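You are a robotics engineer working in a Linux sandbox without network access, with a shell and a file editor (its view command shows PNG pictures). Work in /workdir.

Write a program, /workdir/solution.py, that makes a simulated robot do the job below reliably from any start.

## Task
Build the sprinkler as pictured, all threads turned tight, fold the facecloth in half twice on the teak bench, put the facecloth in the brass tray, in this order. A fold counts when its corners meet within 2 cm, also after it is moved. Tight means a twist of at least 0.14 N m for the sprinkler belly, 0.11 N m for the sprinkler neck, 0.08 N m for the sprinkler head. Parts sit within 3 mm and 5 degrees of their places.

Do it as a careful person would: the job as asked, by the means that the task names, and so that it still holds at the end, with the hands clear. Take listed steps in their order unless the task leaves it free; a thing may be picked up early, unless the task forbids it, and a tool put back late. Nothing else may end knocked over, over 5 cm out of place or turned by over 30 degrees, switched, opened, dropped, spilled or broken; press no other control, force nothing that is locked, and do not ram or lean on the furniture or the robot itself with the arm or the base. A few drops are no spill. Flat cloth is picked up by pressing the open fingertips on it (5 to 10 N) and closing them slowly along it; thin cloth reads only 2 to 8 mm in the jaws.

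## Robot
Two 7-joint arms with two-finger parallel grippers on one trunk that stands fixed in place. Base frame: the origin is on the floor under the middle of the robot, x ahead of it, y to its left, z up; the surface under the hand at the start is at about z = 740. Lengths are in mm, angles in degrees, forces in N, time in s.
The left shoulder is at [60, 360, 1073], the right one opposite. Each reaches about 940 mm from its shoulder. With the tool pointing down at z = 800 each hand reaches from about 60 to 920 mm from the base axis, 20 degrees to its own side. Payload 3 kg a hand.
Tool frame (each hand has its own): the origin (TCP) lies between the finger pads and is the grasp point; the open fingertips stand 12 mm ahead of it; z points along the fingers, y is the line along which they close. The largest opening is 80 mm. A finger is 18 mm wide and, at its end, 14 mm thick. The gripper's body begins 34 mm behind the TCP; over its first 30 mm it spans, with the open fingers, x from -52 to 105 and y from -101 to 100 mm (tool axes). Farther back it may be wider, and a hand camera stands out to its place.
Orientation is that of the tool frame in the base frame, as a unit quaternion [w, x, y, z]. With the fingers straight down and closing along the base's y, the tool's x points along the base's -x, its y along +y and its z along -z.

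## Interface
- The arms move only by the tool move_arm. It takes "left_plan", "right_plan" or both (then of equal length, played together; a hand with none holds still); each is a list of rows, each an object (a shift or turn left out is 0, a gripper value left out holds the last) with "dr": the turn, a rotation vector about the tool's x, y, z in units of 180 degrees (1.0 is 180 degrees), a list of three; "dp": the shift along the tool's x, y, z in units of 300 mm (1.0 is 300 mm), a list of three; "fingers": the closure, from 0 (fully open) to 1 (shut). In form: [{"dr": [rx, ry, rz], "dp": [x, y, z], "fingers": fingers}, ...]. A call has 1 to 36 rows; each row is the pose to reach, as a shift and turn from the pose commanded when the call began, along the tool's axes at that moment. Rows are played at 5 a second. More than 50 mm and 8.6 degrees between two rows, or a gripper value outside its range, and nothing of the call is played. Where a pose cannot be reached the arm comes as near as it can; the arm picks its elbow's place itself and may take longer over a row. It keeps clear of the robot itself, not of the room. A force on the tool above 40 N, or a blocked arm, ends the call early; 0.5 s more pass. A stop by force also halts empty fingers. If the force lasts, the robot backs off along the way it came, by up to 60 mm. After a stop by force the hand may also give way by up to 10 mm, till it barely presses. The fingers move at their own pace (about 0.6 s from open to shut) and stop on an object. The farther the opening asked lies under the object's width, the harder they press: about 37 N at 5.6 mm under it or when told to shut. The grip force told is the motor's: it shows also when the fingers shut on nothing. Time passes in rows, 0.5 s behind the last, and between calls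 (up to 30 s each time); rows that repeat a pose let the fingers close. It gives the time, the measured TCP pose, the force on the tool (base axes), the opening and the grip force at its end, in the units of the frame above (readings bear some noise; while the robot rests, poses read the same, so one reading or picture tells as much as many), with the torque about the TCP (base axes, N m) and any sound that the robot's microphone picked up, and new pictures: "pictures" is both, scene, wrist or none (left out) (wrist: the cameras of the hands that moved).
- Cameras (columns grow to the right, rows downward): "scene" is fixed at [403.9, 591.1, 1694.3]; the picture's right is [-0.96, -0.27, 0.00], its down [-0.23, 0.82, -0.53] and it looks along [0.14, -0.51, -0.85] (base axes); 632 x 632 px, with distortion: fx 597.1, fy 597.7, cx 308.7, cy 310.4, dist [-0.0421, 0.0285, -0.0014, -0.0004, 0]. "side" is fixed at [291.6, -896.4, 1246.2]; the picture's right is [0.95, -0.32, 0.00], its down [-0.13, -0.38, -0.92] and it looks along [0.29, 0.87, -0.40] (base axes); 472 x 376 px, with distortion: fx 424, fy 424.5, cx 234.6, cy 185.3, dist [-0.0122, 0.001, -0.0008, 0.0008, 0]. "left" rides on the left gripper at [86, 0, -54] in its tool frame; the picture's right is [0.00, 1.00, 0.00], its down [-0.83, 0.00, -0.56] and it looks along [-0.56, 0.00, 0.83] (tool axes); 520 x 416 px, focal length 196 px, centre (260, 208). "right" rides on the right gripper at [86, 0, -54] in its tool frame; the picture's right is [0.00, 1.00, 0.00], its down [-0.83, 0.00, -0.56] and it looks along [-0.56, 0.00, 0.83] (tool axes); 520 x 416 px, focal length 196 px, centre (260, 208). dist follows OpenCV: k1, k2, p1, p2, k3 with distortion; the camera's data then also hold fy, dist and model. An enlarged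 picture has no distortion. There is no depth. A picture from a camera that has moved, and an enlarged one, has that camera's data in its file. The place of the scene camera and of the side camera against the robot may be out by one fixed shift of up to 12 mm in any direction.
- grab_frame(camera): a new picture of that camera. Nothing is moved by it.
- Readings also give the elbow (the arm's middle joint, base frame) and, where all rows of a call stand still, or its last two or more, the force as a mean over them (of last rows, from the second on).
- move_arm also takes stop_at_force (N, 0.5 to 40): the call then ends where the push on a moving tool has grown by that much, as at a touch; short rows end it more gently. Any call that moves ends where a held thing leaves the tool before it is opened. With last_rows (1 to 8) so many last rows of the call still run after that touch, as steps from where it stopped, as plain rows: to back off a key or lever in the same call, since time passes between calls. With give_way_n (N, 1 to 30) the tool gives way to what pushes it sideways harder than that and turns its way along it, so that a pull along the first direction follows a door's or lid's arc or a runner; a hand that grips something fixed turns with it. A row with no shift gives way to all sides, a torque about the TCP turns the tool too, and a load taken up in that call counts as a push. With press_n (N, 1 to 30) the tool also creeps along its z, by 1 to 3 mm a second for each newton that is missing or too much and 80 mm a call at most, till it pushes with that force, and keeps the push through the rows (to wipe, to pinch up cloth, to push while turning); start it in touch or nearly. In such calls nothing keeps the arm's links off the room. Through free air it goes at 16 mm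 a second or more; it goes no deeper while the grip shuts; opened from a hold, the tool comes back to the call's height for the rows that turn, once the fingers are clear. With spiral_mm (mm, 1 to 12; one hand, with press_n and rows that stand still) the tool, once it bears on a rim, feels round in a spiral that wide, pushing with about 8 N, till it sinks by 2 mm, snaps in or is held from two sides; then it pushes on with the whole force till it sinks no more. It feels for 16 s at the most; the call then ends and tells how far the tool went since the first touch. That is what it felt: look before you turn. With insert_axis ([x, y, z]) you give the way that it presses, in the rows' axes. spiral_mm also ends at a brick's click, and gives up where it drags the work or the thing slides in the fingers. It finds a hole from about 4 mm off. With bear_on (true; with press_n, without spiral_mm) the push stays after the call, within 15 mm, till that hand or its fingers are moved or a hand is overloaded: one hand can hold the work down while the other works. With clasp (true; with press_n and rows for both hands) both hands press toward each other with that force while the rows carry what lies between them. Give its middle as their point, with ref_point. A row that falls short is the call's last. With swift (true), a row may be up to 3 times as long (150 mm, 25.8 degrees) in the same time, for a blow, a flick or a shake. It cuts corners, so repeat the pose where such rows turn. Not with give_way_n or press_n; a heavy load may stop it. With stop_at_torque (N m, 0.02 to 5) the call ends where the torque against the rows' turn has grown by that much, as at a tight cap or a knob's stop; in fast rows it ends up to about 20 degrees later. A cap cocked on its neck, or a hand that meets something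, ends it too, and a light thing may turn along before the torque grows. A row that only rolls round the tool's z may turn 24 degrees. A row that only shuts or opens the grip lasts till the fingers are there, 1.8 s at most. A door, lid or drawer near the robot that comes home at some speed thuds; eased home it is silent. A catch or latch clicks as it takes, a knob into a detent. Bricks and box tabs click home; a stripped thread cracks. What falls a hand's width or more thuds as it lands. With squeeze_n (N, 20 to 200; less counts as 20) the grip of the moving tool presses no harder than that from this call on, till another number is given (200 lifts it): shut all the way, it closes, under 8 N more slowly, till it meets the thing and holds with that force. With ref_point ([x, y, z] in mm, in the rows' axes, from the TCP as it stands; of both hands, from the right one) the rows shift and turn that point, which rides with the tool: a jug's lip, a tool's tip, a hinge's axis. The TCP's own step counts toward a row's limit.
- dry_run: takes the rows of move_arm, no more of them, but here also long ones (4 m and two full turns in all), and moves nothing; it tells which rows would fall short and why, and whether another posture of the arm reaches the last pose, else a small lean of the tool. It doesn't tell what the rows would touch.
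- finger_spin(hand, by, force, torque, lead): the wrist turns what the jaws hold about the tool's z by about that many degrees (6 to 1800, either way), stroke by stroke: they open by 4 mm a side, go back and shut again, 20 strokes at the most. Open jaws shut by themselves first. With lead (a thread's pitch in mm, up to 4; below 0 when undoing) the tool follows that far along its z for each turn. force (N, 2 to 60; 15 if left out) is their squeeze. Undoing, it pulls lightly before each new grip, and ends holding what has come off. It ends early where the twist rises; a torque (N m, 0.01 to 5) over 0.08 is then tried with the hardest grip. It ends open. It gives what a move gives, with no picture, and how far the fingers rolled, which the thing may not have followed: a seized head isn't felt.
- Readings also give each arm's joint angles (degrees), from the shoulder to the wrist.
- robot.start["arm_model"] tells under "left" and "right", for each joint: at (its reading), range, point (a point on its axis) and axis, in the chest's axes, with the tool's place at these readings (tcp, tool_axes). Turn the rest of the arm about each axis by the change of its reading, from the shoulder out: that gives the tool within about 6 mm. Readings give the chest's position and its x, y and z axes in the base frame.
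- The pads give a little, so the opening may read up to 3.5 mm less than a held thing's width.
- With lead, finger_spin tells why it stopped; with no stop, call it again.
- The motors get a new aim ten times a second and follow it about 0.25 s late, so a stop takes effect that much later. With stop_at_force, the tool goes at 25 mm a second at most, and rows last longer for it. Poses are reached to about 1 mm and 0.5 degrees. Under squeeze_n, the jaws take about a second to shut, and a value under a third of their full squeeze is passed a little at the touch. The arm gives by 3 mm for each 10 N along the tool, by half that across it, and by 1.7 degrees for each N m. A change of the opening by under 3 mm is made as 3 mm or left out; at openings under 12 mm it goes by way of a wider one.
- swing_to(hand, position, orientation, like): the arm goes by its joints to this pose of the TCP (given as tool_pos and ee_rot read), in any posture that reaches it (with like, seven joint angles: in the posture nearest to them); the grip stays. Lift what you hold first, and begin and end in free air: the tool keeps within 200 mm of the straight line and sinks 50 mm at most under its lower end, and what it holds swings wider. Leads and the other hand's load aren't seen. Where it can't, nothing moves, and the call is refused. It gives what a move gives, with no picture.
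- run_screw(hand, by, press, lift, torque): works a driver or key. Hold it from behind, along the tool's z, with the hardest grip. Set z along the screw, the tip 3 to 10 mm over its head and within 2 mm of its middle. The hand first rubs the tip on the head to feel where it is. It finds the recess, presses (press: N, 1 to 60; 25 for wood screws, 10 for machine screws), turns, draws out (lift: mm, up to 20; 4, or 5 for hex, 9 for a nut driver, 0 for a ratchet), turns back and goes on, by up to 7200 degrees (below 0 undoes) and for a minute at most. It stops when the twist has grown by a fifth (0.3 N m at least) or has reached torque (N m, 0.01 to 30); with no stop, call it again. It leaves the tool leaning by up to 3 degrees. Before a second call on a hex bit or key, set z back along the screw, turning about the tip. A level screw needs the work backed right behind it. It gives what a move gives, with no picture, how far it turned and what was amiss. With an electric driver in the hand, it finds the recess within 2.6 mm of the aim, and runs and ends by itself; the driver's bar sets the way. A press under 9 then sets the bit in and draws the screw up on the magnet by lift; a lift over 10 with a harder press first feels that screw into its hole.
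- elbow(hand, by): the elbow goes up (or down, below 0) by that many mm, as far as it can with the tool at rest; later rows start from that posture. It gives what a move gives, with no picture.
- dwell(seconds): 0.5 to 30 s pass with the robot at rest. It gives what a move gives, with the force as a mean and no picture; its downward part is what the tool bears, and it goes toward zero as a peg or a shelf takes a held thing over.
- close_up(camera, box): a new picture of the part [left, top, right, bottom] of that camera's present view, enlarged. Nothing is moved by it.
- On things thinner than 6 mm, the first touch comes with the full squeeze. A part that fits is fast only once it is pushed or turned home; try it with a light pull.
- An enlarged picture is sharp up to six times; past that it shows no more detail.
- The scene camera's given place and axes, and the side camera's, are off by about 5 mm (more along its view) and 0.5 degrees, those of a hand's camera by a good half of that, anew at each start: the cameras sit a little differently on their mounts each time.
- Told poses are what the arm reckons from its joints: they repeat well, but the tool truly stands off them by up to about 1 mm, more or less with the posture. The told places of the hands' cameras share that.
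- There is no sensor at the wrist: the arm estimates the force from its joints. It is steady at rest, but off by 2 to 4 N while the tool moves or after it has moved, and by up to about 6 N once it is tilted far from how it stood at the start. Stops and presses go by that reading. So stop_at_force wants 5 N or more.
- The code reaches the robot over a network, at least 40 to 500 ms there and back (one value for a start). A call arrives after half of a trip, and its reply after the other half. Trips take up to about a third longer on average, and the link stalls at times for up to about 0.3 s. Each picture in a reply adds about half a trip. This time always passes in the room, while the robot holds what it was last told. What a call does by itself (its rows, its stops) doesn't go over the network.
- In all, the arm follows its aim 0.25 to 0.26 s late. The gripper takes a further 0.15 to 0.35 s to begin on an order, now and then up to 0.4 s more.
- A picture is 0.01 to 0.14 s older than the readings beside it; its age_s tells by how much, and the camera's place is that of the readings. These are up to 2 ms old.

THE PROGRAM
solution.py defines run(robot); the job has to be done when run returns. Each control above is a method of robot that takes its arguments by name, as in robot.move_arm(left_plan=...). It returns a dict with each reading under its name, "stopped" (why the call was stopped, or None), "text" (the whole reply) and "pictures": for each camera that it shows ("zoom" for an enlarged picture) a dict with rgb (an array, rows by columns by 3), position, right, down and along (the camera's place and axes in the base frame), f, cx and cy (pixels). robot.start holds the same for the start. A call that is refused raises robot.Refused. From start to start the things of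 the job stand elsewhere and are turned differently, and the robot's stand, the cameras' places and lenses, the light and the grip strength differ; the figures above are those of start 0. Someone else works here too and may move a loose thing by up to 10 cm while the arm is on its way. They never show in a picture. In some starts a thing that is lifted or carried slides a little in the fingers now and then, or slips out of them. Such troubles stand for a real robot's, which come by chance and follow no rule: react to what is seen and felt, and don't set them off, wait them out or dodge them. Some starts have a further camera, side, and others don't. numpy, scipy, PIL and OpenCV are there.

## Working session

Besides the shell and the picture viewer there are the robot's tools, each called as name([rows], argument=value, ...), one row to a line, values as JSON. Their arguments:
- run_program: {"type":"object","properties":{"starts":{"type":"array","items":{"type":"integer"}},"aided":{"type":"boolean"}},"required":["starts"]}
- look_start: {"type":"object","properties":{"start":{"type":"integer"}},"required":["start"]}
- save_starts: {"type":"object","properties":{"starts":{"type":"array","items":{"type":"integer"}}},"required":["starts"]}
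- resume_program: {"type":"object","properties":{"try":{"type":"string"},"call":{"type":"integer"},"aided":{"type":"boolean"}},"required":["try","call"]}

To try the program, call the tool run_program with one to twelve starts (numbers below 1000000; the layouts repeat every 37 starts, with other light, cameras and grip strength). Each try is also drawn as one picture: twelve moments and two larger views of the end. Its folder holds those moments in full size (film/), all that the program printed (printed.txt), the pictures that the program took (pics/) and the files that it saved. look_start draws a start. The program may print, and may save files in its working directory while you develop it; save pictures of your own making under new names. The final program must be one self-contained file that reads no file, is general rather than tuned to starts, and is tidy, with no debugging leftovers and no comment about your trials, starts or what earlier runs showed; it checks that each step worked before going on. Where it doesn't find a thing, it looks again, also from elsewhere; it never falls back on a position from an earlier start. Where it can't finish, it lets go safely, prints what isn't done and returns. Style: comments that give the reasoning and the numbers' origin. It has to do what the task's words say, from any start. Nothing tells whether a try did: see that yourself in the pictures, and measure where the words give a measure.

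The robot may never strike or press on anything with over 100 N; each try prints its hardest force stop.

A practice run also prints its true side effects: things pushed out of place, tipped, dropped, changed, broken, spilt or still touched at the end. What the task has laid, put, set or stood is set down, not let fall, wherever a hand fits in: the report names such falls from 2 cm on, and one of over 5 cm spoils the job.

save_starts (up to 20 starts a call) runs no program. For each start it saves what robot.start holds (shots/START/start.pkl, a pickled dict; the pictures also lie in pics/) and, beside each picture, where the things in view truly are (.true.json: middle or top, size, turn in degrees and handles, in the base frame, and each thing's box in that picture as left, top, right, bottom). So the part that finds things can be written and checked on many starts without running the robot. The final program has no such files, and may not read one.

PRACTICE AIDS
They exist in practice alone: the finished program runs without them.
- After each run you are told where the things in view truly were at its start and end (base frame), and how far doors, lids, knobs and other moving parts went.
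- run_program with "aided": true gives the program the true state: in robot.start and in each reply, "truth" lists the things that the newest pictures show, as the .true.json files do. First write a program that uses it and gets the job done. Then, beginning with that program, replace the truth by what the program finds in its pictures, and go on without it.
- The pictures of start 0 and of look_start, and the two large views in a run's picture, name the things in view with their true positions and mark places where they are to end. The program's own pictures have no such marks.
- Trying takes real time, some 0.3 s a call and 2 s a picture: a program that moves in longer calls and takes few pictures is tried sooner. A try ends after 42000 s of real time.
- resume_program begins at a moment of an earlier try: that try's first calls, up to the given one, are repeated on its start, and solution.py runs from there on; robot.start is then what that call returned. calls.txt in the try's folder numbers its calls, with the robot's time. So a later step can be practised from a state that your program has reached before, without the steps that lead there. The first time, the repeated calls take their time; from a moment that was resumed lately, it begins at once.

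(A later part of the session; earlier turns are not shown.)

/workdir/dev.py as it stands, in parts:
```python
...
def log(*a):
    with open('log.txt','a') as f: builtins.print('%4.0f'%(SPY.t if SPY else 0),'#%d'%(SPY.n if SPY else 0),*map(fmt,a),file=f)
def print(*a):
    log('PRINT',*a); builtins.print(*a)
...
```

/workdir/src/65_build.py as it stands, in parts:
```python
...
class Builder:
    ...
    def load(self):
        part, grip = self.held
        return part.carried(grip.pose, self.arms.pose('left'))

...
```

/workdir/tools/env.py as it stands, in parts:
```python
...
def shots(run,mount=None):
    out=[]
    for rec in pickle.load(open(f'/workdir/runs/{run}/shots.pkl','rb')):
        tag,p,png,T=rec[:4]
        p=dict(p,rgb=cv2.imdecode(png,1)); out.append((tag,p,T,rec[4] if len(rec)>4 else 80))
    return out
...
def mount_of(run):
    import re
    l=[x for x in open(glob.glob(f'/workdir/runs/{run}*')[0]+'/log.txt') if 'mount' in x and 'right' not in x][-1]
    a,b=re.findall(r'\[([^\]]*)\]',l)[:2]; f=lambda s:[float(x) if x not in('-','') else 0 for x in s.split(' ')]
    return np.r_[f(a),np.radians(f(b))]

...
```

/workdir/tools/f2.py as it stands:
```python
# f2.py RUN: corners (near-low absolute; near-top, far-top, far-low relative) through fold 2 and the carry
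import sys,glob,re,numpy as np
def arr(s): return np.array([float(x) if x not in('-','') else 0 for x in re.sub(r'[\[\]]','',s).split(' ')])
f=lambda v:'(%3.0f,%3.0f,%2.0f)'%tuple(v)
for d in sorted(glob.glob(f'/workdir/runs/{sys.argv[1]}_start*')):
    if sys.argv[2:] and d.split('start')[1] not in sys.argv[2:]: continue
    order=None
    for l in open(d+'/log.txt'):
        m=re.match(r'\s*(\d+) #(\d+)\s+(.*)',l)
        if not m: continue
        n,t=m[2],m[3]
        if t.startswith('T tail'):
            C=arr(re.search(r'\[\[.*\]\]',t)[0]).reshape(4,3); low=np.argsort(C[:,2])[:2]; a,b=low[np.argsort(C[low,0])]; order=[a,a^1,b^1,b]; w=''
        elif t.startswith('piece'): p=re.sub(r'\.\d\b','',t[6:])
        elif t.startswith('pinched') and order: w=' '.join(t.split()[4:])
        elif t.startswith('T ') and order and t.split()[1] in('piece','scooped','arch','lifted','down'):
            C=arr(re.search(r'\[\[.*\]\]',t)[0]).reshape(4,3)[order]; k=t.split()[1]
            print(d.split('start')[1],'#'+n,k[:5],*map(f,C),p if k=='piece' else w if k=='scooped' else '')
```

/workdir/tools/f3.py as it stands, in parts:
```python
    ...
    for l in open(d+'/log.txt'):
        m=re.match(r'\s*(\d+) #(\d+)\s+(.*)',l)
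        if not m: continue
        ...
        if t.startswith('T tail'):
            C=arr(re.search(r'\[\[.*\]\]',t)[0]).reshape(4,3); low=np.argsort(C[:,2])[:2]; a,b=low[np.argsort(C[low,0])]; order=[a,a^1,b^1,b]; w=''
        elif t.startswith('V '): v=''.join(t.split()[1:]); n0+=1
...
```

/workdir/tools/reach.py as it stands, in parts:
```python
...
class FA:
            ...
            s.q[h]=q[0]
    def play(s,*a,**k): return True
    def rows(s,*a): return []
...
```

```bash
cd /workdir && sed -i 's/    def play(s,\*a,\*\*k): return True/    def play(s,*a,**k): return True\n    def open_slowly(s,*a,**k): pass/' tools/reach.py && (nohup python3 tools/plantest.py 1 > /tmp/plan1.txt 2>&1 &) ; (nohup sh -c 'python3 tools/droptest.py 1 14 head 0,75,134,180; python3 tools/droptest.py 2 14 thimble 0,76,110,180; python3 tools/droptest.py 3 10 neck 0,96; python3 tools/droptest.py 4 10 belly 0,99,125' > /tmp/drop1.txt 2>&1 &) ; python3 tools/f2.py 050
```

```text
11 #614 piece (  0,  1, 4) ( -2,-16, 3) (378,-22, 3) (397,  2, 3) [[-14 -19] [392 -20] [0 123] [400 119]] 0.91 L [406 400] W [142 139]
11 #762 piece ( -0,  3, 3) ( -9, 12, 7) (372,-18,14) (398,  0, 3) [[-15 7] [392 -21] [-2 138] [401 120]] 0.96 L [408 403] W [131 141]
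11 #768 scoop ( 22, -7, 3) ( 12,  1, 7) (376, -1,19) (373, 21, 6) 16.9 -1.5 w 8.4 q6 69.6
11 #770 arch ( 22, -7, 3) ( 12,  1, 7) (204,  1,146) (200, 23,134) 
11 #776 piece ( 22,  2, 3) ( 10,  6, 5) ( 17, -3,20) ( 21, 19,34) [[13 1] [210 5] [10 141] [207 146]] 0.97 L [197 197] W [140 141]
11 #782 piece (  9,  1, 3) ( -3,  5, 5) (  4, -4,20) (  8, 18,34) [[-0.21 -1] [197 -0] [-1 139] [197 142]] 0.96 L [197 198] W [140 142]
11 #787 scoop ( 50,  7,13) ( 48,  6,10) ( 39,  3,36) ( 37, 23,54) 21.5 0.24 w 14.2 q6 49
11 #789 lifte (171,  4,214) (170,  3,212) (161,  1,238) (159, 22,256) 
11 #797 piece ( -9, 14, 7) (-19, 23, 7) (-16, 19,16) (-11, 31,30) [[-13 17] [180 -14] [-4 145] [194 131]] 0.98 L [193 198] W [128 145]
11 #804 piece (  4, -5, 7) ( -8,  3, 7) ( -4, -0,16) ( -0, 12,25) [[-4 3] [190 -3] [-6 132] [190 141]] 0.99 L [194 196] W [129 144]
17 #669 piece ( -1,  1, 3) ( -9,  6, 7) (379,-12, 4) (397, -0, 3) [[-12 4] [392 -8] [-8 137] [406 127]] 1 L [404 414] W [133 135]
17 #675 scoop ( 19, -5, 3) ( 10, -2, 7) (362,  1,37) (370,  8, 4) 16.4 -2.4 w 9 q6 68
17 #677 arch ( 19, -5, 3) (  9, -2, 7) (184,  0,162) (196,  8,133) 
17 #683 piece ( 18,  4, 3) (  9,  5, 7) ( 11, -5,13) ( 16,  5,24) [[12 -1] [211 6] [7 143] [206 146]] 1 L [199 199] W [144 140]
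17 #689 piece (  6,  5, 3) ( -3,  6, 7) ( -1, -4,13) (  4,  6,24) [[-0 -1] [200 1] [-2 143] [199 141]] 1 L [200 201] W [144 140]
17 #695 scoop ( 35,  7, 4) ( 32,  8, 6) ( 21, -1,27) ( 33,  5,54) 20.9 -3.3 w 16 q6 47.5
17 #697 lifte (170,  8,212) (167,  9,214) (156, -0,234) (167,  8,262) 
17 #705 piece ( 12,  6, 7) ( -6, 15, 7) (  0,  3,15) (  5, 16,29) [[2 7] [198 3] [-4 141] [198 144]] 0.99 L [196 202] W [134 141]
17 #712 piece ( 10, -2, 7) ( -9,  8, 7) ( -2, -6,15) (  2,  8,28) [[-0 -0] [196 -0] [-8 135] [194 141]] 0.99 L [196 202] W [135 141]
19 #543 piece (  1,  3, 3) ( -5, 17,10) (386, 23, 9) (396,  5, 3) [[-17 7] [398 6] [-5 132] [402 133]] 1 L [415 407] W [125 127]
19 #826 piece (  0,  2, 3) ( -5,  4,10) (377,-17, 3) (400,  1, 3) [[-12 2] [394 -11] [-5 134] [404 123]] 0.99 L [406 409] W [132 134]
19 #832 scoop ( 18, -3, 3) ( 10, -1,10) (369, -6,25) (370, 11, 5) 17.7 -1.4 w 9.2 q6 68.9
19 #834 arch ( 18, -3, 3) ( 10, -1,10) (188, -7,153) (198, 10,134) 
19 #840 piece ( 16,  7, 3) (  8,  7, 9) ( 13, -7,16) ( 12, 10,32) [[7 0] [206 5] [4 142] [205 146]] 0.98 L [199 201] W [142 141]
19 #846 piece (  9,  7, 3) (  2,  7, 9) (  5, -7,16) (  5, 10,32) [[0 -1] [200 0] [0 141] [201 141]] 0.99 L [200 201] W [142 141]
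19 #851 scoop ( 47,  8, 7) ( 46,  8,16) ( 31,  1,39) ( 42,  8,53) 21.8 -3.6 w 15.2 q6 46.4
19 #853 lifte (171, 10,213) (168,  9,223) (153,  3,245) (164, 10,259) 
19 #861 piece (  3, 11, 7) (-11, 17, 9) ( -4,  7,19) ( -1, 18,27) [[-1 9] [191 0] [-1 148] [196 144]] 0.99 L [192 197] W [139 144]
19 #868 piece (  4,  2, 7) (-10,  8, 9) ( -4, -2,18) ( -1,  9,26) [[-2 1] [191 -2] [-6 139] [192 142]] 0.99 L [193 198] W [138 144]
2 #629 piece ( -2,  2, 3) ( -5, -2, 8) (382,  4,11) (394,  7, 5) [[-6 -2] [391 2] [-7 134] [397 138]] 0.99 L [397 404] W [136 136]
2 #635 scoop (  9,  0, 3) (  6, -3, 8) (368,  1,33) (362,  6, 4) 17.5 -2.3 w 9.2 q6 68.3
2 #637 arch (  9,  0, 3) (  6, -3, 8) (197,  2,161) (194,  7,132) 
2 #643 piece (  8,  9, 3) (  5,  7, 8) (  4, -0,15) ( 14,  2,30) [[7 -1] [204 1] [7 145] [198 143]] 1 L [197 191] W [146 142]
2 #649 piece (  1, 10, 3) ( -2,  8, 8) ( -3,  1,15) (  7,  3,30) [[0 -1] [198 -0] [1 145] [192 142]] 1 L [198 191] W [146 142]
2 #654 scoop ( 50, 13, 4) ( 47,  9, 7) ( 45,  2, 7) ( 31,  7,47) 22.8 -5.1 w 16 q6 46.3
2 #656 lifte (175, 13,211) (173, 10,214) (170,  2,213) (154,  9,254) 
2 #664 piece ( -4, 30, 7) ( -9, 31,10) (-10, 23,16) (  1, 15,28) [[-2 11] [192 -2] [-3 142] [198 137]] 1 L [194 201] W [131 139]
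2 #671 piece ( -2, 17, 7) (-10, 18,11) ( -9, 10,17) (  2,  3,25) [[-3 1] [192 -2] [-7 132] [193 137]] 1 L [195 200] W [131 139]
23 #893 piece ( -0,  1, 3) ( -2, -2, 8) (385,  2,13) (398,  4, 8) [[-4 -0] [394 1] [-5 135] [401 137]] 0.96 L [398 406] W [135 136]
23 #899 scoop (  6,  0, 3) (  3, -3, 8) (371,  2,33) (362,  3, 2) 18.1 -3.4 w 8.4 q6 67.1
23 #901 arch (  6,  0, 3) (  3, -3, 8) (199,  4,166) (196,  4,132) 
23 #907 piece (  4, 10, 3) (  2,  6, 8) (  0,  3,15) ( 11,  2,28) [[6 1] [198 1] [10 145] [200 142]] 1 L [192 190] W [144 141]
23 #913 piece ( -2,  9, 3) ( -4,  5, 8) ( -6,  2,15) (  5,  1,28) [[-0 -1] [192 -1] [3 144] [193 141]] 1 L [192 190] W [145 142]
23 #918 scoop ( 42,  9, 1) ( 40,  6, 5) ( 49,  5,10) ( 40,  0,55) 25.7 -4.5 w 13 q6 48.7
23 #920 lifte ( 96,-40,17) (174, 10,195) (172,  7,214) (160,  5,260) 
23 #928 piece (115, 68, 7) (  9, 17, 7) ( 15, 10, 7) ( 14,  4,23) [[1 8] [229 15] [1 113] [207 154]] 1 L [227 206] W [105 139]
23 #1283 piece ( -1,  2, 3) ( -5,  3,13) (382, -1,10) (397,  4, 3) [[-9 0] [392 0] [-2 136] [402 134]] 0.96 L [401 404] W [136 134]
23 #1289 scoop (  8,  1, 3) (  5,  2,13) (371,  3,26) (369,  3, 2) 18.4 -3.6 w 12.8 q6 67.1
23 #1291 arch (  8,  1, 3) (  5,  2,13) (199,  5,157) (200,  4,133) 
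23 #1297 piece (  7,  9, 3) (  2, 11, 9) (  6,  5,15) ( 15,  6,25) [[9 4] [203 0] [10 145] [203 142]] 1 L [194 192] W [141 142]
23 #1303 piece ( -2,  5, 3) ( -7,  7, 9) ( -3,  1,15) (  6,  2,25) [[0 1] [194 -1] [-2 142] [192 141]] 1 L [194 194] W [141 142]
23 #1308 scoop ( 40,  3, 1) ( 38,  5, 3) ( 38,  1, 7) ( 40, -0,55) 25.1 -4.7 w 16.5 q6 49.4
23 #1310 lifte (173,  6,190) (165,  7,198) (162,  3,207) (161, -0,258) 
23 #1318 piece ( -6,  6, 7) ( -3, 13,13) (  5,  2,21) ( 10,  7,40) [[2 -1] [188 -4] [-4 142] [189 144]] 0.98 L [186 193] W [143 148]
23 #1325 piece ( -8,  7, 7) (-11, 13,13) ( -2,  2,18) (  4,  7,27) [[-1 7] [185 -0] [-8 144] [184 148]] 0.99 L [186 192] W [137 148]
30 #656 piece ( -2,  3, 3) ( -8,  8, 7) (380, -4,10) (394,  1, 3) [[-11 7] [389 -4] [-6 137] [400 130]] 1 L [400 406] W [130 134]
30 #662 scoop ( 10, -4, 3) (  4, -0, 7) (365, 22,23) (364,  6, 2) 18 -3.3 w 6.6 q6 66.6
30 #664 arch ( 10, -4, 3) (  4, -0, 7) (195, 22,152) (196,  6,131) 
30 #670 piece ( 13,  5, 3) (  7,  5, 7) (  4, 15,24) ( 36,  5,40) [[5 -3] [199 -7] [11 140] [202 135]] 0.99 L [194 191] W [143 142]
30 #676 piece (  8,  8, 3) (  2,  8, 7) ( -2, 18,24) ( 31,  9,40) [[-2 1] [194 -2] [3 143] [195 141]] 0.98 L [196 192] W [142 143]
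30 #681 scoop ( 48, 10,18) ( 46,  6,20) ( 36, 19,53) ( 50, 28,43) 21.9 2.7 w 12.3 q6 46.1
30 #683 lifte (172, 12,217) (170,  8,219) (155, 22,248) (171, 31,242) 
30 #691 piece (  6,  3,30) (-17, 24, 7) (-24, 37,26) ( 32, 15,67) [[-17 -12] [182 -16] [-10 125] [188 127]] 1 L [199 198] W [137 143]
30 #698 piece ( 20, 12,15) ( -5, 37, 7) ( -8, 49,22) ( 38, 18,55) [[-0 1] [198 -1] [4 137] [202 141]] 1 L [198 198] W [136 142]
35 #701 piece ( -1,  3, 3) ( -7, 12, 7) (382,  1,17) (396,  3, 3) [[-15 6] [392 -1] [-8 137] [399 139]] 0.96 L [407 407] W [131 140]
35 #707 scoop ( 18, -5, 3) ( 12,  3, 6) (370,  5,37) (371,  4, 3) 17.1 -3.1 w 8.6 q6 68.9
35 #709 arch ( 18, -5, 3) ( 12,  3, 6) (196,  8,165) (200,  6,133) 
35 #715 piece ( 18,  3, 3) ( 12,  7, 4) (  7,  6,12) ( 14,  4,30) [[9 -1] [209 -0] [13 142] [206 141]] 1 L [200 193] W [143 141]
35 #721 piece (  9,  4, 3) (  3,  8, 4) ( -2,  7,12) (  5,  5,30) [[0 1] [200 -0] [5 143] [198 142]] 1 L [200 193] W [142 142]
35 #726 scoop ( 50,  4,10) ( 49,  7,10) ( 45,  5,19) ( 38,  3,50) 21.6 -4.5 w 12.5 q6 46.4
35 #728 lifte (174,  6,217) (172,  9,217) (169,  6,226) (161,  5,258) 
35 #736 piece (  6,  8,11) ( -5, 18, 9) ( -3, 13,17) (  5, 13,33) [[-0 9] [195 -6] [3 145] [198 139]] 0.99 L [195 195] W [136 145]
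35 #743 piece (  6, -0,11) ( -7, 10,10) ( -3,  5,16) (  3,  5,30) [[-1 2] [193 -1] [-6 138] [190 143]] 1 L [194 196] W [136 144]
5 #643 piece (  0,  2, 3) ( -8,  4, 8) (381,-12, 6) (398,  2, 3) [[-13 3] [394 -8] [-10 133] [404 128]] 1 L [407 414] W [130 136]
5 #649 scoop ( 17, -4, 3) ( 10, -2, 7) (365,  1,34) (373, 12, 4) 16.4 -1.9 w 8.4 q6 68.3
5 #651 arch ( 17, -4, 3) ( 10, -2, 7) (190,  2,163) (200, 12,135) 
5 #657 piece ( 16,  5, 3) (  8,  5, 8) (  9, -1,13) ( 15, 10,25) [[9 1] [210 4] [6 142] [206 145]] 1 L [201 200] W [141 141]
5 #663 piece (  8,  4, 3) ( -1,  4, 8) (  0, -2,13) (  6,  9,25) [[0 -1] [202 1] [-2 141] [199 142]] 1 L [202 201] W [142 141]
5 #668 scoop ( 50,  5, 4) ( 47,  5,12) ( 42,  1,23) ( 41, 10,50) 21.3 -5.4 w 13.4 q6 48
5 #670 lifte (172,  6,213) (169,  6,221) (164,  1,232) (162,  9,259) 
5 #678 piece (  5,  5, 7) ( -7, 11, 9) (  0,  3,18) (  6, 17,32) [[-1 5] [192 -2] [-2 143] [194 143]] 0.99 L [193 196] W [138 145]
5 #685 piece (  6,  0, 7) ( -6,  5,10) (  1, -1,16) (  5, 11,30) [[-1 1] [192 -1] [-6 139] [191 144]] 0.99 L [193 197] W [138 145]
6 #661 piece ( -1,  0, 3) ( -4, -3, 8) (382,  0, 9) (396,  1, 3) [[-7 -2] [391 0] [-8 132] [397 135]] 1 L [398 405] W [134 135]
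6 #667 scoop (  6,  1, 3) (  4, -1, 8) (369,  2,21) (367,  2, 2) 17.7 -3.6 w 10.7 q6 69.3
6 #669 arch (  6,  1, 3) (  4, -1, 8) (193,  7,160) (199,  2,131) 
6 #675 piece (  6, 10, 3) (  3,  9, 8) (  8,  3,16) ( 17,  0,29) [[7 -2] [202 -1] [9 144] [201 141]] 1 L [195 192] W [146 142]
6 #681 piece ( -0, 13, 3) ( -4, 12, 8) (  1,  6,16) ( 10,  3,29) [[0 0] [195 0] [3 147] [196 143]] 1 L [195 193] W [147 143]
6 #686 scoop ( 50, 13, 9) ( 48, 11, 8) ( 44,  7,27) ( 39,  2,55) 22.1 -1.8 w 13.3 q6 48
6 #688 lifte (173, 14,213) (171, 12,212) (166,  8,231) (162,  3,258) 
6 #696 piece ( -7, 22, 7) (-17, 28, 7) ( -8, 19,18) ( -3, 14,28) [[-7 11] [185 -1] [-11 144] [189 144]] 1 L [192 200] W [133 145]
6 #703 piece (  0, 11, 7) (-12, 15, 8) ( -2,  7,18) (  4,  2,26) [[-2 1] [191 -1] [-9 135] [189 143]] 1 L [193 198] W [134 144]
```

```bash
cd /workdir && cat > tools/f4.py <<'E'
# f4.py RUN...: fold 1 outcome against which corners were where
import sys,glob,re,numpy as np
def arr(s): return np.array([float(x) if x not in('-','') else 0 for x in re.sub(r'[\[\]]','',s).split(' ')])
rows=[]
for run in sys.argv[1:]:
  for d in sorted(glob.glob(f'/workdir/runs/{run}_start*')):
    order=None; P=[]
    for l in open(d+'/log.txt'):
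        m=re.match(r'\s*(\d+) #(\d+)\s+(.*)',l)
        if not m: continue
        n,t=m[2],m[3]
        if t.startswith('T tail'):
            C0=arr(re.search(r'\[\[.*\]\]',t)[0]).reshape(4,3); low=np.argsort(C0[:,2])[:2]; a,b=low[np.argsort(C0[low,0])]; order=[a,a^1,b^1,b]; nt=n
        elif t.startswith('pinched'): P.append(t.split()[t.split().index('w')+1])
        elif t.startswith('T piece') and order:
            C=arr(re.search(r'\[\[.*\]\]',t)[0]).reshape(4,3)[order]; H=C0[order]
            rows.append((order[0],order[3],run,d.split('start')[1],nt,'near',(C[1]-C[0])[:2],'far',(C[2]-C[3])[:2],'z',C[1:3,2],'held',H[1],H[2],'w',*P[-2:])); order=None
np.set_printoptions(formatter={'float':lambda x:'%3.0f'%x})
for r in sorted(rows,key=lambda r:r[:2]): print(*r)
E
python3 tools/f4.py 041 048 050
```

```text
0 3 041 11 218 near [ -1   2] far [-13 -10] z [  8   6] held [  7  97 120] [394  96 119] w 7.2 6.7
0 3 041 24 317 near [ -6   3] far [-20 -11] z [  6   4] held [  9 118 120] [389 118 119] w 5.2 6.4
0 3 041 25 334 near [ -4  -3] far [-11  -5] z [  9   8] held [  8  94 118] [394 102 118] w 4.3 4.3
0 3 048 0 240 near [ -2  -2] far [-16 -15] z [  8   3] held [ 10  97 120] [396  97 120] w 7.5 4.2
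0 3 050 11 755 near [ -9   9] far [-26 -18] z [  7  14] held [  7 101 119] [397  93 119] w 5.5 4.4
0 3 050 19 819 near [ -5   2] far [-23 -18] z [ 10   3] held [  9  96 120] [398 102 117] w 4.8 6.3
1 2 041 10 277 near [  0  -1] far [-12  -9] z [  9   7] held [  6  97 120] [398 104 122] w 5.5 4.1
1 2 048 12 241 near [  0   2] far [-13   0] z [ 12   9] held [  0  95 118] [391 106 121] w 8.3 6.6
1 2 048 28 251 near [ -2  -2] far [-12  -2] z [ 12  11] held [  2  93 119] [393 100 121] w 6.7 4.2
1 2 048 31 257 near [ -1  -1] far [-14   1] z [ 12   9] held [  0 109 121] [391 106 115] w 5.3 4.2
1 2 048 9 225 near [ -1   5] far [-25  -5] z [ 27   8] held [ 10  95 134] [374  83 115] w 6.1 4.4
1 2 050 23 1276 near [ -4   1] far [-15  -5] z [ 13  10] held [  1  98 121] [392 104 120] w 6.4 6.4
2 1 041 3 304 near [  1 -23] far [-11  -3] z [ 23   9] held [ 10 102 147] [388 108 121] w 5.9 8.4
2 1 041 5 106 near [ -1  -4] far [-11  -8] z [  8  10] held [  4  99 120] [397  94 121] w 6.4 6.2
2 1 041 5 269 near [ -5  -1] far [-15 -13] z [ 14   9] held [ 11 114 141] [393 102 119] w 3.4 7.3
2 1 048 0 109 near [ -1  -6] far [-10   0] z [  7   9] held [  3 101 120] [396  97 120] w 4.2 4.4
2 1 048 11 106 near [  0  -3] far [-10  -1] z [  8  12] held [  3 107 121] [394 101 121] w 6.1 6.1
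2 1 048 12 115 near [  0  12] far [-11  -1] z [ 12  13] held [  5 103 114] [395 103 119] w 7.2 7.4
2 1 048 20 111 near [ -3  -6] far [-11  -1] z [  7   9] held [  2  96 120] [395  98 119] w 4.3 6.6
2 1 048 31 103 near [ -2  -4] far [-11   0] z [  8  12] held [  3 101 120] [395 101 118] w 6.1 4.2
2 1 048 6 106 near [ -1  -6] far [-11  -2] z [  8   9] held [  5 103 120] [395 104 119] w 4.1 4.1
2 1 050 2 622 near [ -3  -4] far [-12  -3] z [  8  11] held [  3 104 120] [394 103 117] w 7.1 6.1
2 1 050 23 886 near [ -2  -3] far [-13  -2] z [  8  13] held [  4 100 120] [396 105 120] w 6.1 4.6
2 1 050 6 654 near [ -3  -3] far [-14  -1] z [  8   9] held [  2 103 120] [392 105 119] w 4.1 4.1
3 0 041 11 76 near [ -4   4] far [-15  -9] z [  9   8] held [  8  97 120] [394 110 120] w 6.7 4.4
3 0 041 25 77 near [ -3  -2] far [-12  -9] z [  8   8] held [  6  98 117] [395 103 120] w 5.9 4.3
3 0 041 3 81 near [ -2   0] far [ -9  -5] z [  9  18] held [  5 104 119] [393 118 137] w 4.7 6.5
3 0 041 4 76 near [ -1   3] far [-15  -9] z [  9   8] held [  6 100 118] [396 106 122] w 7.2 6
3 0 048 22 84 near [ -1   9] far [-11  -8] z [  8   8] held [  7  91 118] [395 105 117] w 4.2 4.2
3 0 048 25 76 near [ -5  -1] far [-11  -8] z [  8   9] held [  4  97 118] [395 109 120] w 4.3 4.3
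3 0 048 31 368 near [  0  -2] far [ -8  -4] z [  8   9] held [  1 103 119] [392 105 118] w 6 4.2
3 0 048 4 81 near [ -2   7] far [-12   2] z [  8  12] held [  4  96 118] [391 104 125] w 6.4 6.4
3 0 048 9 84 near [ -3   6] far [-13  -8] z [  8   9] held [ 11  92 120] [397 106 121] w 4.2 6.1
3 0 050 11 607 near [ -2 -17] far [-19 -24] z [  3   3] held [  3  83 121] [396  92 121] w 4.2 6.3
3 0 050 17 662 near [ -8   5] far [-18 -12] z [  7   4] held [  4  91 120] [394 100 118] w 6.4 6.9
3 0 050 19 536 near [ -6  14] far [-10  18] z [ 10   9] held [ 10  87 119] [401  92 117] w 6.3 4.4
3 0 050 30 649 near [ -6   5] far [-14  -5] z [  7  10] held [  5 102 120] [396 104 120] w 4.2 6.6
3 0 050 35 694 near [ -6   9] far [-14  -2] z [  7  17] held [  2  91 119] [384 106 142] w 6.5 7.4
3 0 050 5 636 near [ -8   2] far [-17 -14] z [  8   6] held [  2  92 119] [394 101 119] w 6.2 6.7
```

```bash
cd /workdir && ls runs/048_start0 | head -20; grep -n "aim = \|aim=" old_75_fold_041.txt old/* 2>/dev/null | head; for r in 041_start11 048_start0 050_start11; do grep -n "aim = Edge" -A2 runs/$r/*.py 2>/dev/null; done; cat /tmp/plan1.txt /tmp/drop1.txt
```

```text
calls.txt
film
film.png
log.txt
moves.pkl
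pics
printed.txt
shots.pkl
solution.py
old_75_fold_041.txt:387:        aim = Edge(tail.at(-6, 29), tail.at(tail.length - 6, 29))
2085:        aim = Edge(tail.at(-6, 29), tail.at(tail.length - 6, 29))
2086-        self.carry_both(aim, span, (25, 65), (0, 38), (0, 26), stride=10)
2087-        self.release(HANDS, SINGLE.opening)
2114:        aim = Edge(tail.at(-6, 29), tail.at(tail.length - 6, 37))
2115-        self.carry_both(aim, span, (25, 65), (0, 38), (0, 26), stride=10)
2116-        self.release(HANDS, SINGLE.opening)
2137:        aim = Edge(tail.at(-9, 29), tail.at(tail.length - 9, 37))
2138-        self.carry_both(aim, span, (25, 65), (0, 38), (0, 26), stride=10)
2139-        self.release(HANDS, SINGLE.opening)
134 [407 473] az10 foot199 >(36,-22,w27,h0)76>(-32,43,w27,h0)0 2
180 [629 295] az163 foot114 >(56,-32,w27,h0)92>(44,-31,w27,h0)0 4
75 [341 328] az270 foot144 >(28,-32,w27,h0)15 1
75 [642 638] az261 foot476 >(-32,43,w27,h0)0 1
75 [377 592] az186 foot439 >(-20,55,w27,h0)0 1
134 [526 506] az330 foot270 >(36,-22,w27,h0)76>(-32,43,w27,h0)0 2
180 [394 471] az307 foot361 >(56,-32,w27,h0)92>(44,-31,w27,h0)0 4
75 [646 452] az184 foot209 >(-32,43,w27,h0)0 1
134 [495 597] az69 foot235 >(36,-22,w27,h0)76>(-32,43,w27,h0)0 2
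0 [350 633] az310 foot410  0
75 [502 573] az101 foot383 >(-24,51,w27,h0)0 1
134 [630 640] az54 foot421 >(4,53,w27,h0)85>(44,-31,w27,h0)0 2
180 [461 394] az9 foot240 >(56,-32,w26,h0)92>(32,-35,w27,h0)8 4
bad 0
76 [370 662] az33 foot254 >(52,-24,w20,h0)0 0
110 [334 271] az99 foot153 >(20,54,w20,h0)76>(52,-24,w20,h0)0 1
76 [457 536] az152 foot282 >(-24,52,w20,h0)0 0
180 [500 440] az67 foot175 >(-32,56,w20,h7)92>(-16,52,w20,h0)8 2
110 [613 641] az115 foot297 >(-16,18,w20,h0)76>(52,-24,w20,h0)0 1
110 [309 241] az73 foot130 >(28,28,w20,h0)110>(-16,18,w20,h0)76>(-24,52,w20,h0)0 4
180 [533 349] az186 foot167 >(-32,56,w20,h7)92>(48,-28,w20,h0)0 2
0 [650 506] az299 foot261  0
76 [489 313] az188 foot127 >(0,0,w21,h0)76>(52,-24,w20,h0)0 2
0 [595 338] az351 foot186  0
0 [383 552] az41 foot215  0
0 [654 201] az162 foot83 >(-14,-14,w20,h0)0 1
110 [715 528] az207 foot352 >(-16,18,w20,h0)76>(52,-24,w20,h0)0 1
110 [669 550] az5 foot334 >(16,-18,w20,h0)76>(52,-24,w20,h0)0 1
bad 0
0 [350 656] az210 foot251  0
0 [519 448] az266 foot233  0
96 [416 523] az251 foot243 >(48,-40,w22,h0)8 1
0 [620 391] az170 foot273  0
0 [637 573] az75 foot425  0
96 [516 524] az260 foot346 >(-32,64,w21,h0)0 1
96 [489 545] az295 foot295 >(52,-44,w18,h0)0 1
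96 [600 389] az314 foot103 >(48,-48,w12,h0)0 1
96 [503 456] az71 foot295 >(-32,64,w21,h0)0 1
96 [612 482] az332 foot246 >(44,-44,w21,h0)8 1
bad 0
125 [434 746] az29 foot432 >(-4,-37,w58,h0)92>(52,-39,w58,h0)8 2
99 [379 642] az196 foot405 >(-36,63,w58,h0)0 1
0 [518 602] az354 foot342  0
99 [646 571] az64 foot444 >(0,0,w58,h0)99>(-36,63,w58,h0)0 3
125 [387 304] az188 foot92 >(0,49,w58,h0)76>(-36,63,w58,h0)0 1
99 [413 571] az177 foot412 >(-28,63,w58,h0)8 1
0 [339 500] az277 foot335  0
0 [523 326] az61 foot168  0
125 [338 615] az193 foot397 >(-16,33,w58,h0)76>(-36,63,w58,h0)0 1
0 [496 418] az350 foot93  0
bad 0
```

```bash
cd /workdir && cat tools/p.py | head -30; python3 tools/p.py 3 520 416 050_start30:691,050_start17:705,050_start6:696,050_start30:676,050_start11:797,050_start2:664; cat /tmp/plan1.txt | head -40
```

```text
# p.py cols w h run:call[~k0~k1][,call...] ...  newest picture at or before that call (k0..k1 = neighbours) -> v/a.png
import pickle,glob,os,cv2,numpy as np,sys
cols,W,H=map(int,sys.argv[1:4]); ims=[]
for a in sys.argv[4:]:
    run,rest=a.split(':'); d=glob.glob(f'/workdir/runs/{run}')[0]; sh=pickle.load(open(d+'/shots.pkl','rb'))
    fs=sorted([f for f in glob.glob(d+'/pics/*.png') if not os.path.basename(f).startswith('000_')],key=lambda f:int(os.path.basename(f).split('_')[0]))[-len(sh):]
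    for t in rest.split(','):
        call,*k=map(int,t.split('~')); i0=([j for j,s in enumerate(sh) if s[0]<=call] or [0])[-1]
        for i in range(i0+(k[0] if k else 0),i0+(k[1] if k else 0)+1):
            c=np.zeros((H,W,3),np.uint8)
            if 0<=i<len(fs):
                im=cv2.imread(fs[i]); s=min(W/im.shape[1],H/im.shape[0]); r=cv2.resize(im,None,fx=s,fy=s,interpolation=cv2.INTER_AREA if s<1 else cv2.INTER_CUBIC)[:H,:W]; c[:r.shape[0],:r.shape[1]]=r
                cv2.putText(c,f'{os.path.basename(d).replace("start","")} #{sh[i][0]}',(3,12),0,0.42,(0,255,255),1)
            ims.append(c)
while len(ims)%cols: ims.append(ims[0]*0)
cv2.imwrite('/workdir/v/a.png',np.vstack([np.hstack(ims[i:i+cols]) for i in range(0,len(ims),cols)]))Traceback (most recent call last):
  File "/workdir/tools/p.py", line 5, in <module>
    run,rest=a.split(':'); d=glob.glob(f'/workdir/runs/{run}')[0]; sh=pickle.load(open(d+'/shots.pkl','rb'))
    ^^^^^^^^
ValueError: too many values to unpack (expected 2)
```

```bash
cd /workdir && python3 tools/p.py 3 520 416 050_start30:691,676 050_start17:705 050_start6:696 050_start11:797 050_start2:664
```

```text
(no output)
```

View /workdir/v/a.png

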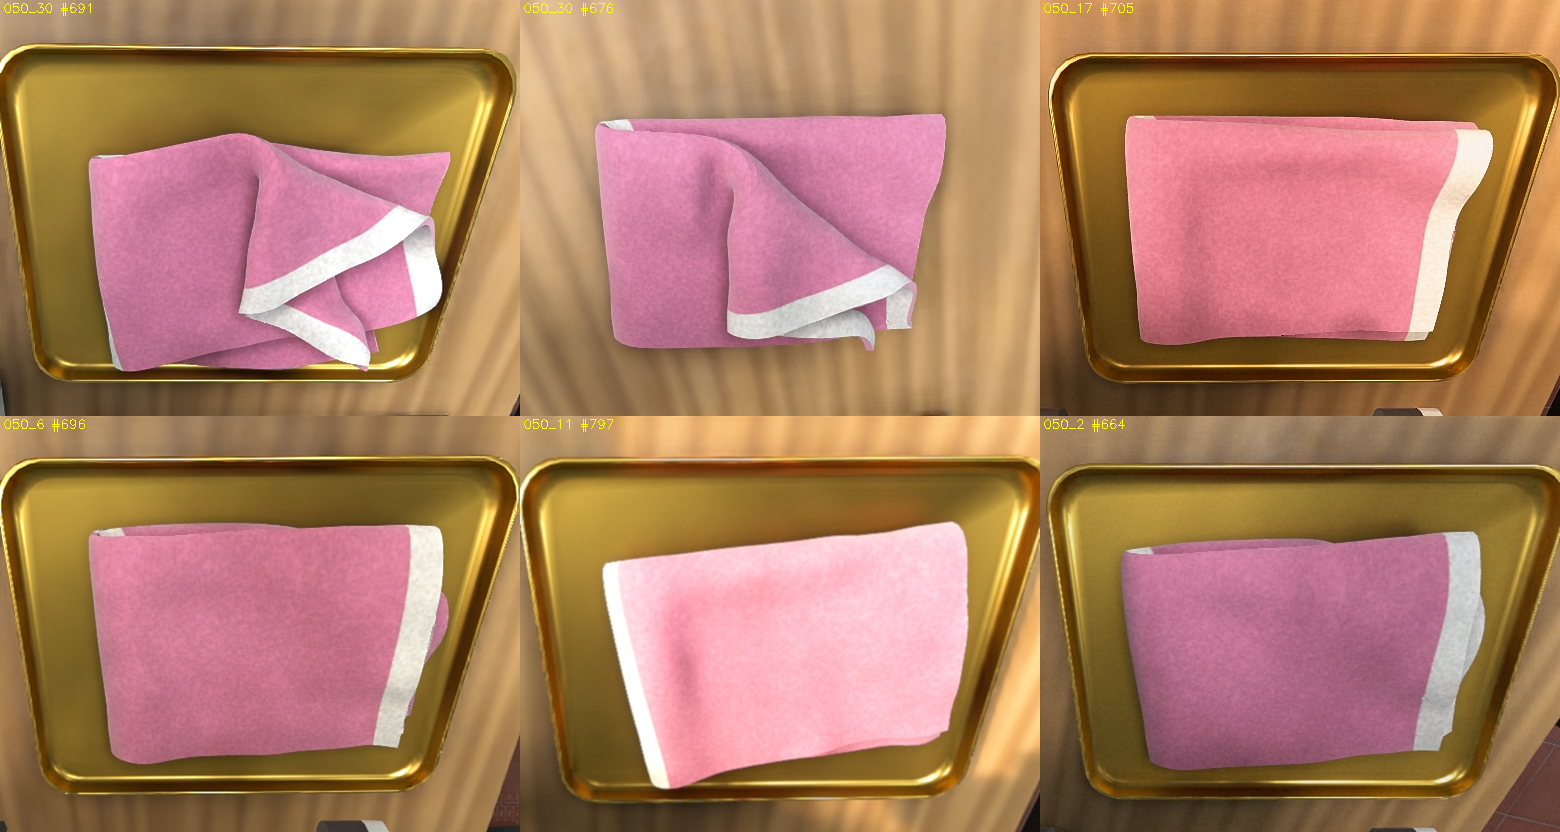

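```bash
cd /workdir && python3 - <<'E'
import pickle
sh=pickle.load(open('runs/050_start17/shots.pkl','rb'))
for s in sh[-3:]:
    print(s[0],s[2].get('facecloth'))
print(sh[-1][2].get('tray'))
E
tail -5 runs/050_start17/printed.txt; cat /tmp/plan1.txt | head -40
```

```text
697 {'name': 'facecloth', 'centre': [526.0, -281.0, 896.0], 'corners': [[447.0, -302.0, 957.0], [536.0, -347.0, 814.0], [575.0, -218.0, 825.0], [442.0, -267.0, 924.0]], 'top_z': 1002.0, 'own_corners': [[533.0, -235.0, 1002.0], [525.0, -224.0, 974.0], [533.0, -236.0, 954.0], [536.0, -236.0, 952.0]], 'lies_open': 0.11}
705 {'name': 'facecloth', 'centre': [460.0, 29.0, 756.0], 'corners': [[361.0, 95.0, 755.0], [371.0, -41.0, 747.0], [562.0, -38.0, 756.0], [557.0, 100.0, 762.0]], 'top_z': 786.0, 'own_corners': [[366.0, 82.0, 769.0], [361.0, 95.0, 755.0], [355.0, 82.0, 747.0], [373.0, 92.0, 747.0]], 'lies_open': 0.27}
712 {'name': 'facecloth', 'centre': [460.0, 29.0, 756.0], 'corners': [[361.0, 96.0, 755.0], [370.0, -41.0, 747.0], [562.0, -38.0, 756.0], [557.0, 100.0, 762.0]], 'top_z': 786.0, 'own_corners': [[366.0, 83.0, 768.0], [361.0, 96.0, 755.0], [355.0, 82.0, 747.0], [373.0, 93.0, 747.0]], 'lies_open': 0.27}
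{'name': 'brass tray', 'centre': [463.0, 32.0, 749.0], 'size': [210.0, 280.0, 18.0], 'yaw': -87.0, 'tilt': 0, 'foot_top_z': [740.0, 758.0]}
Sprinkler: the hand touched something on its way to the head.
Sprinkler: the thimble has moved.
Done.
```

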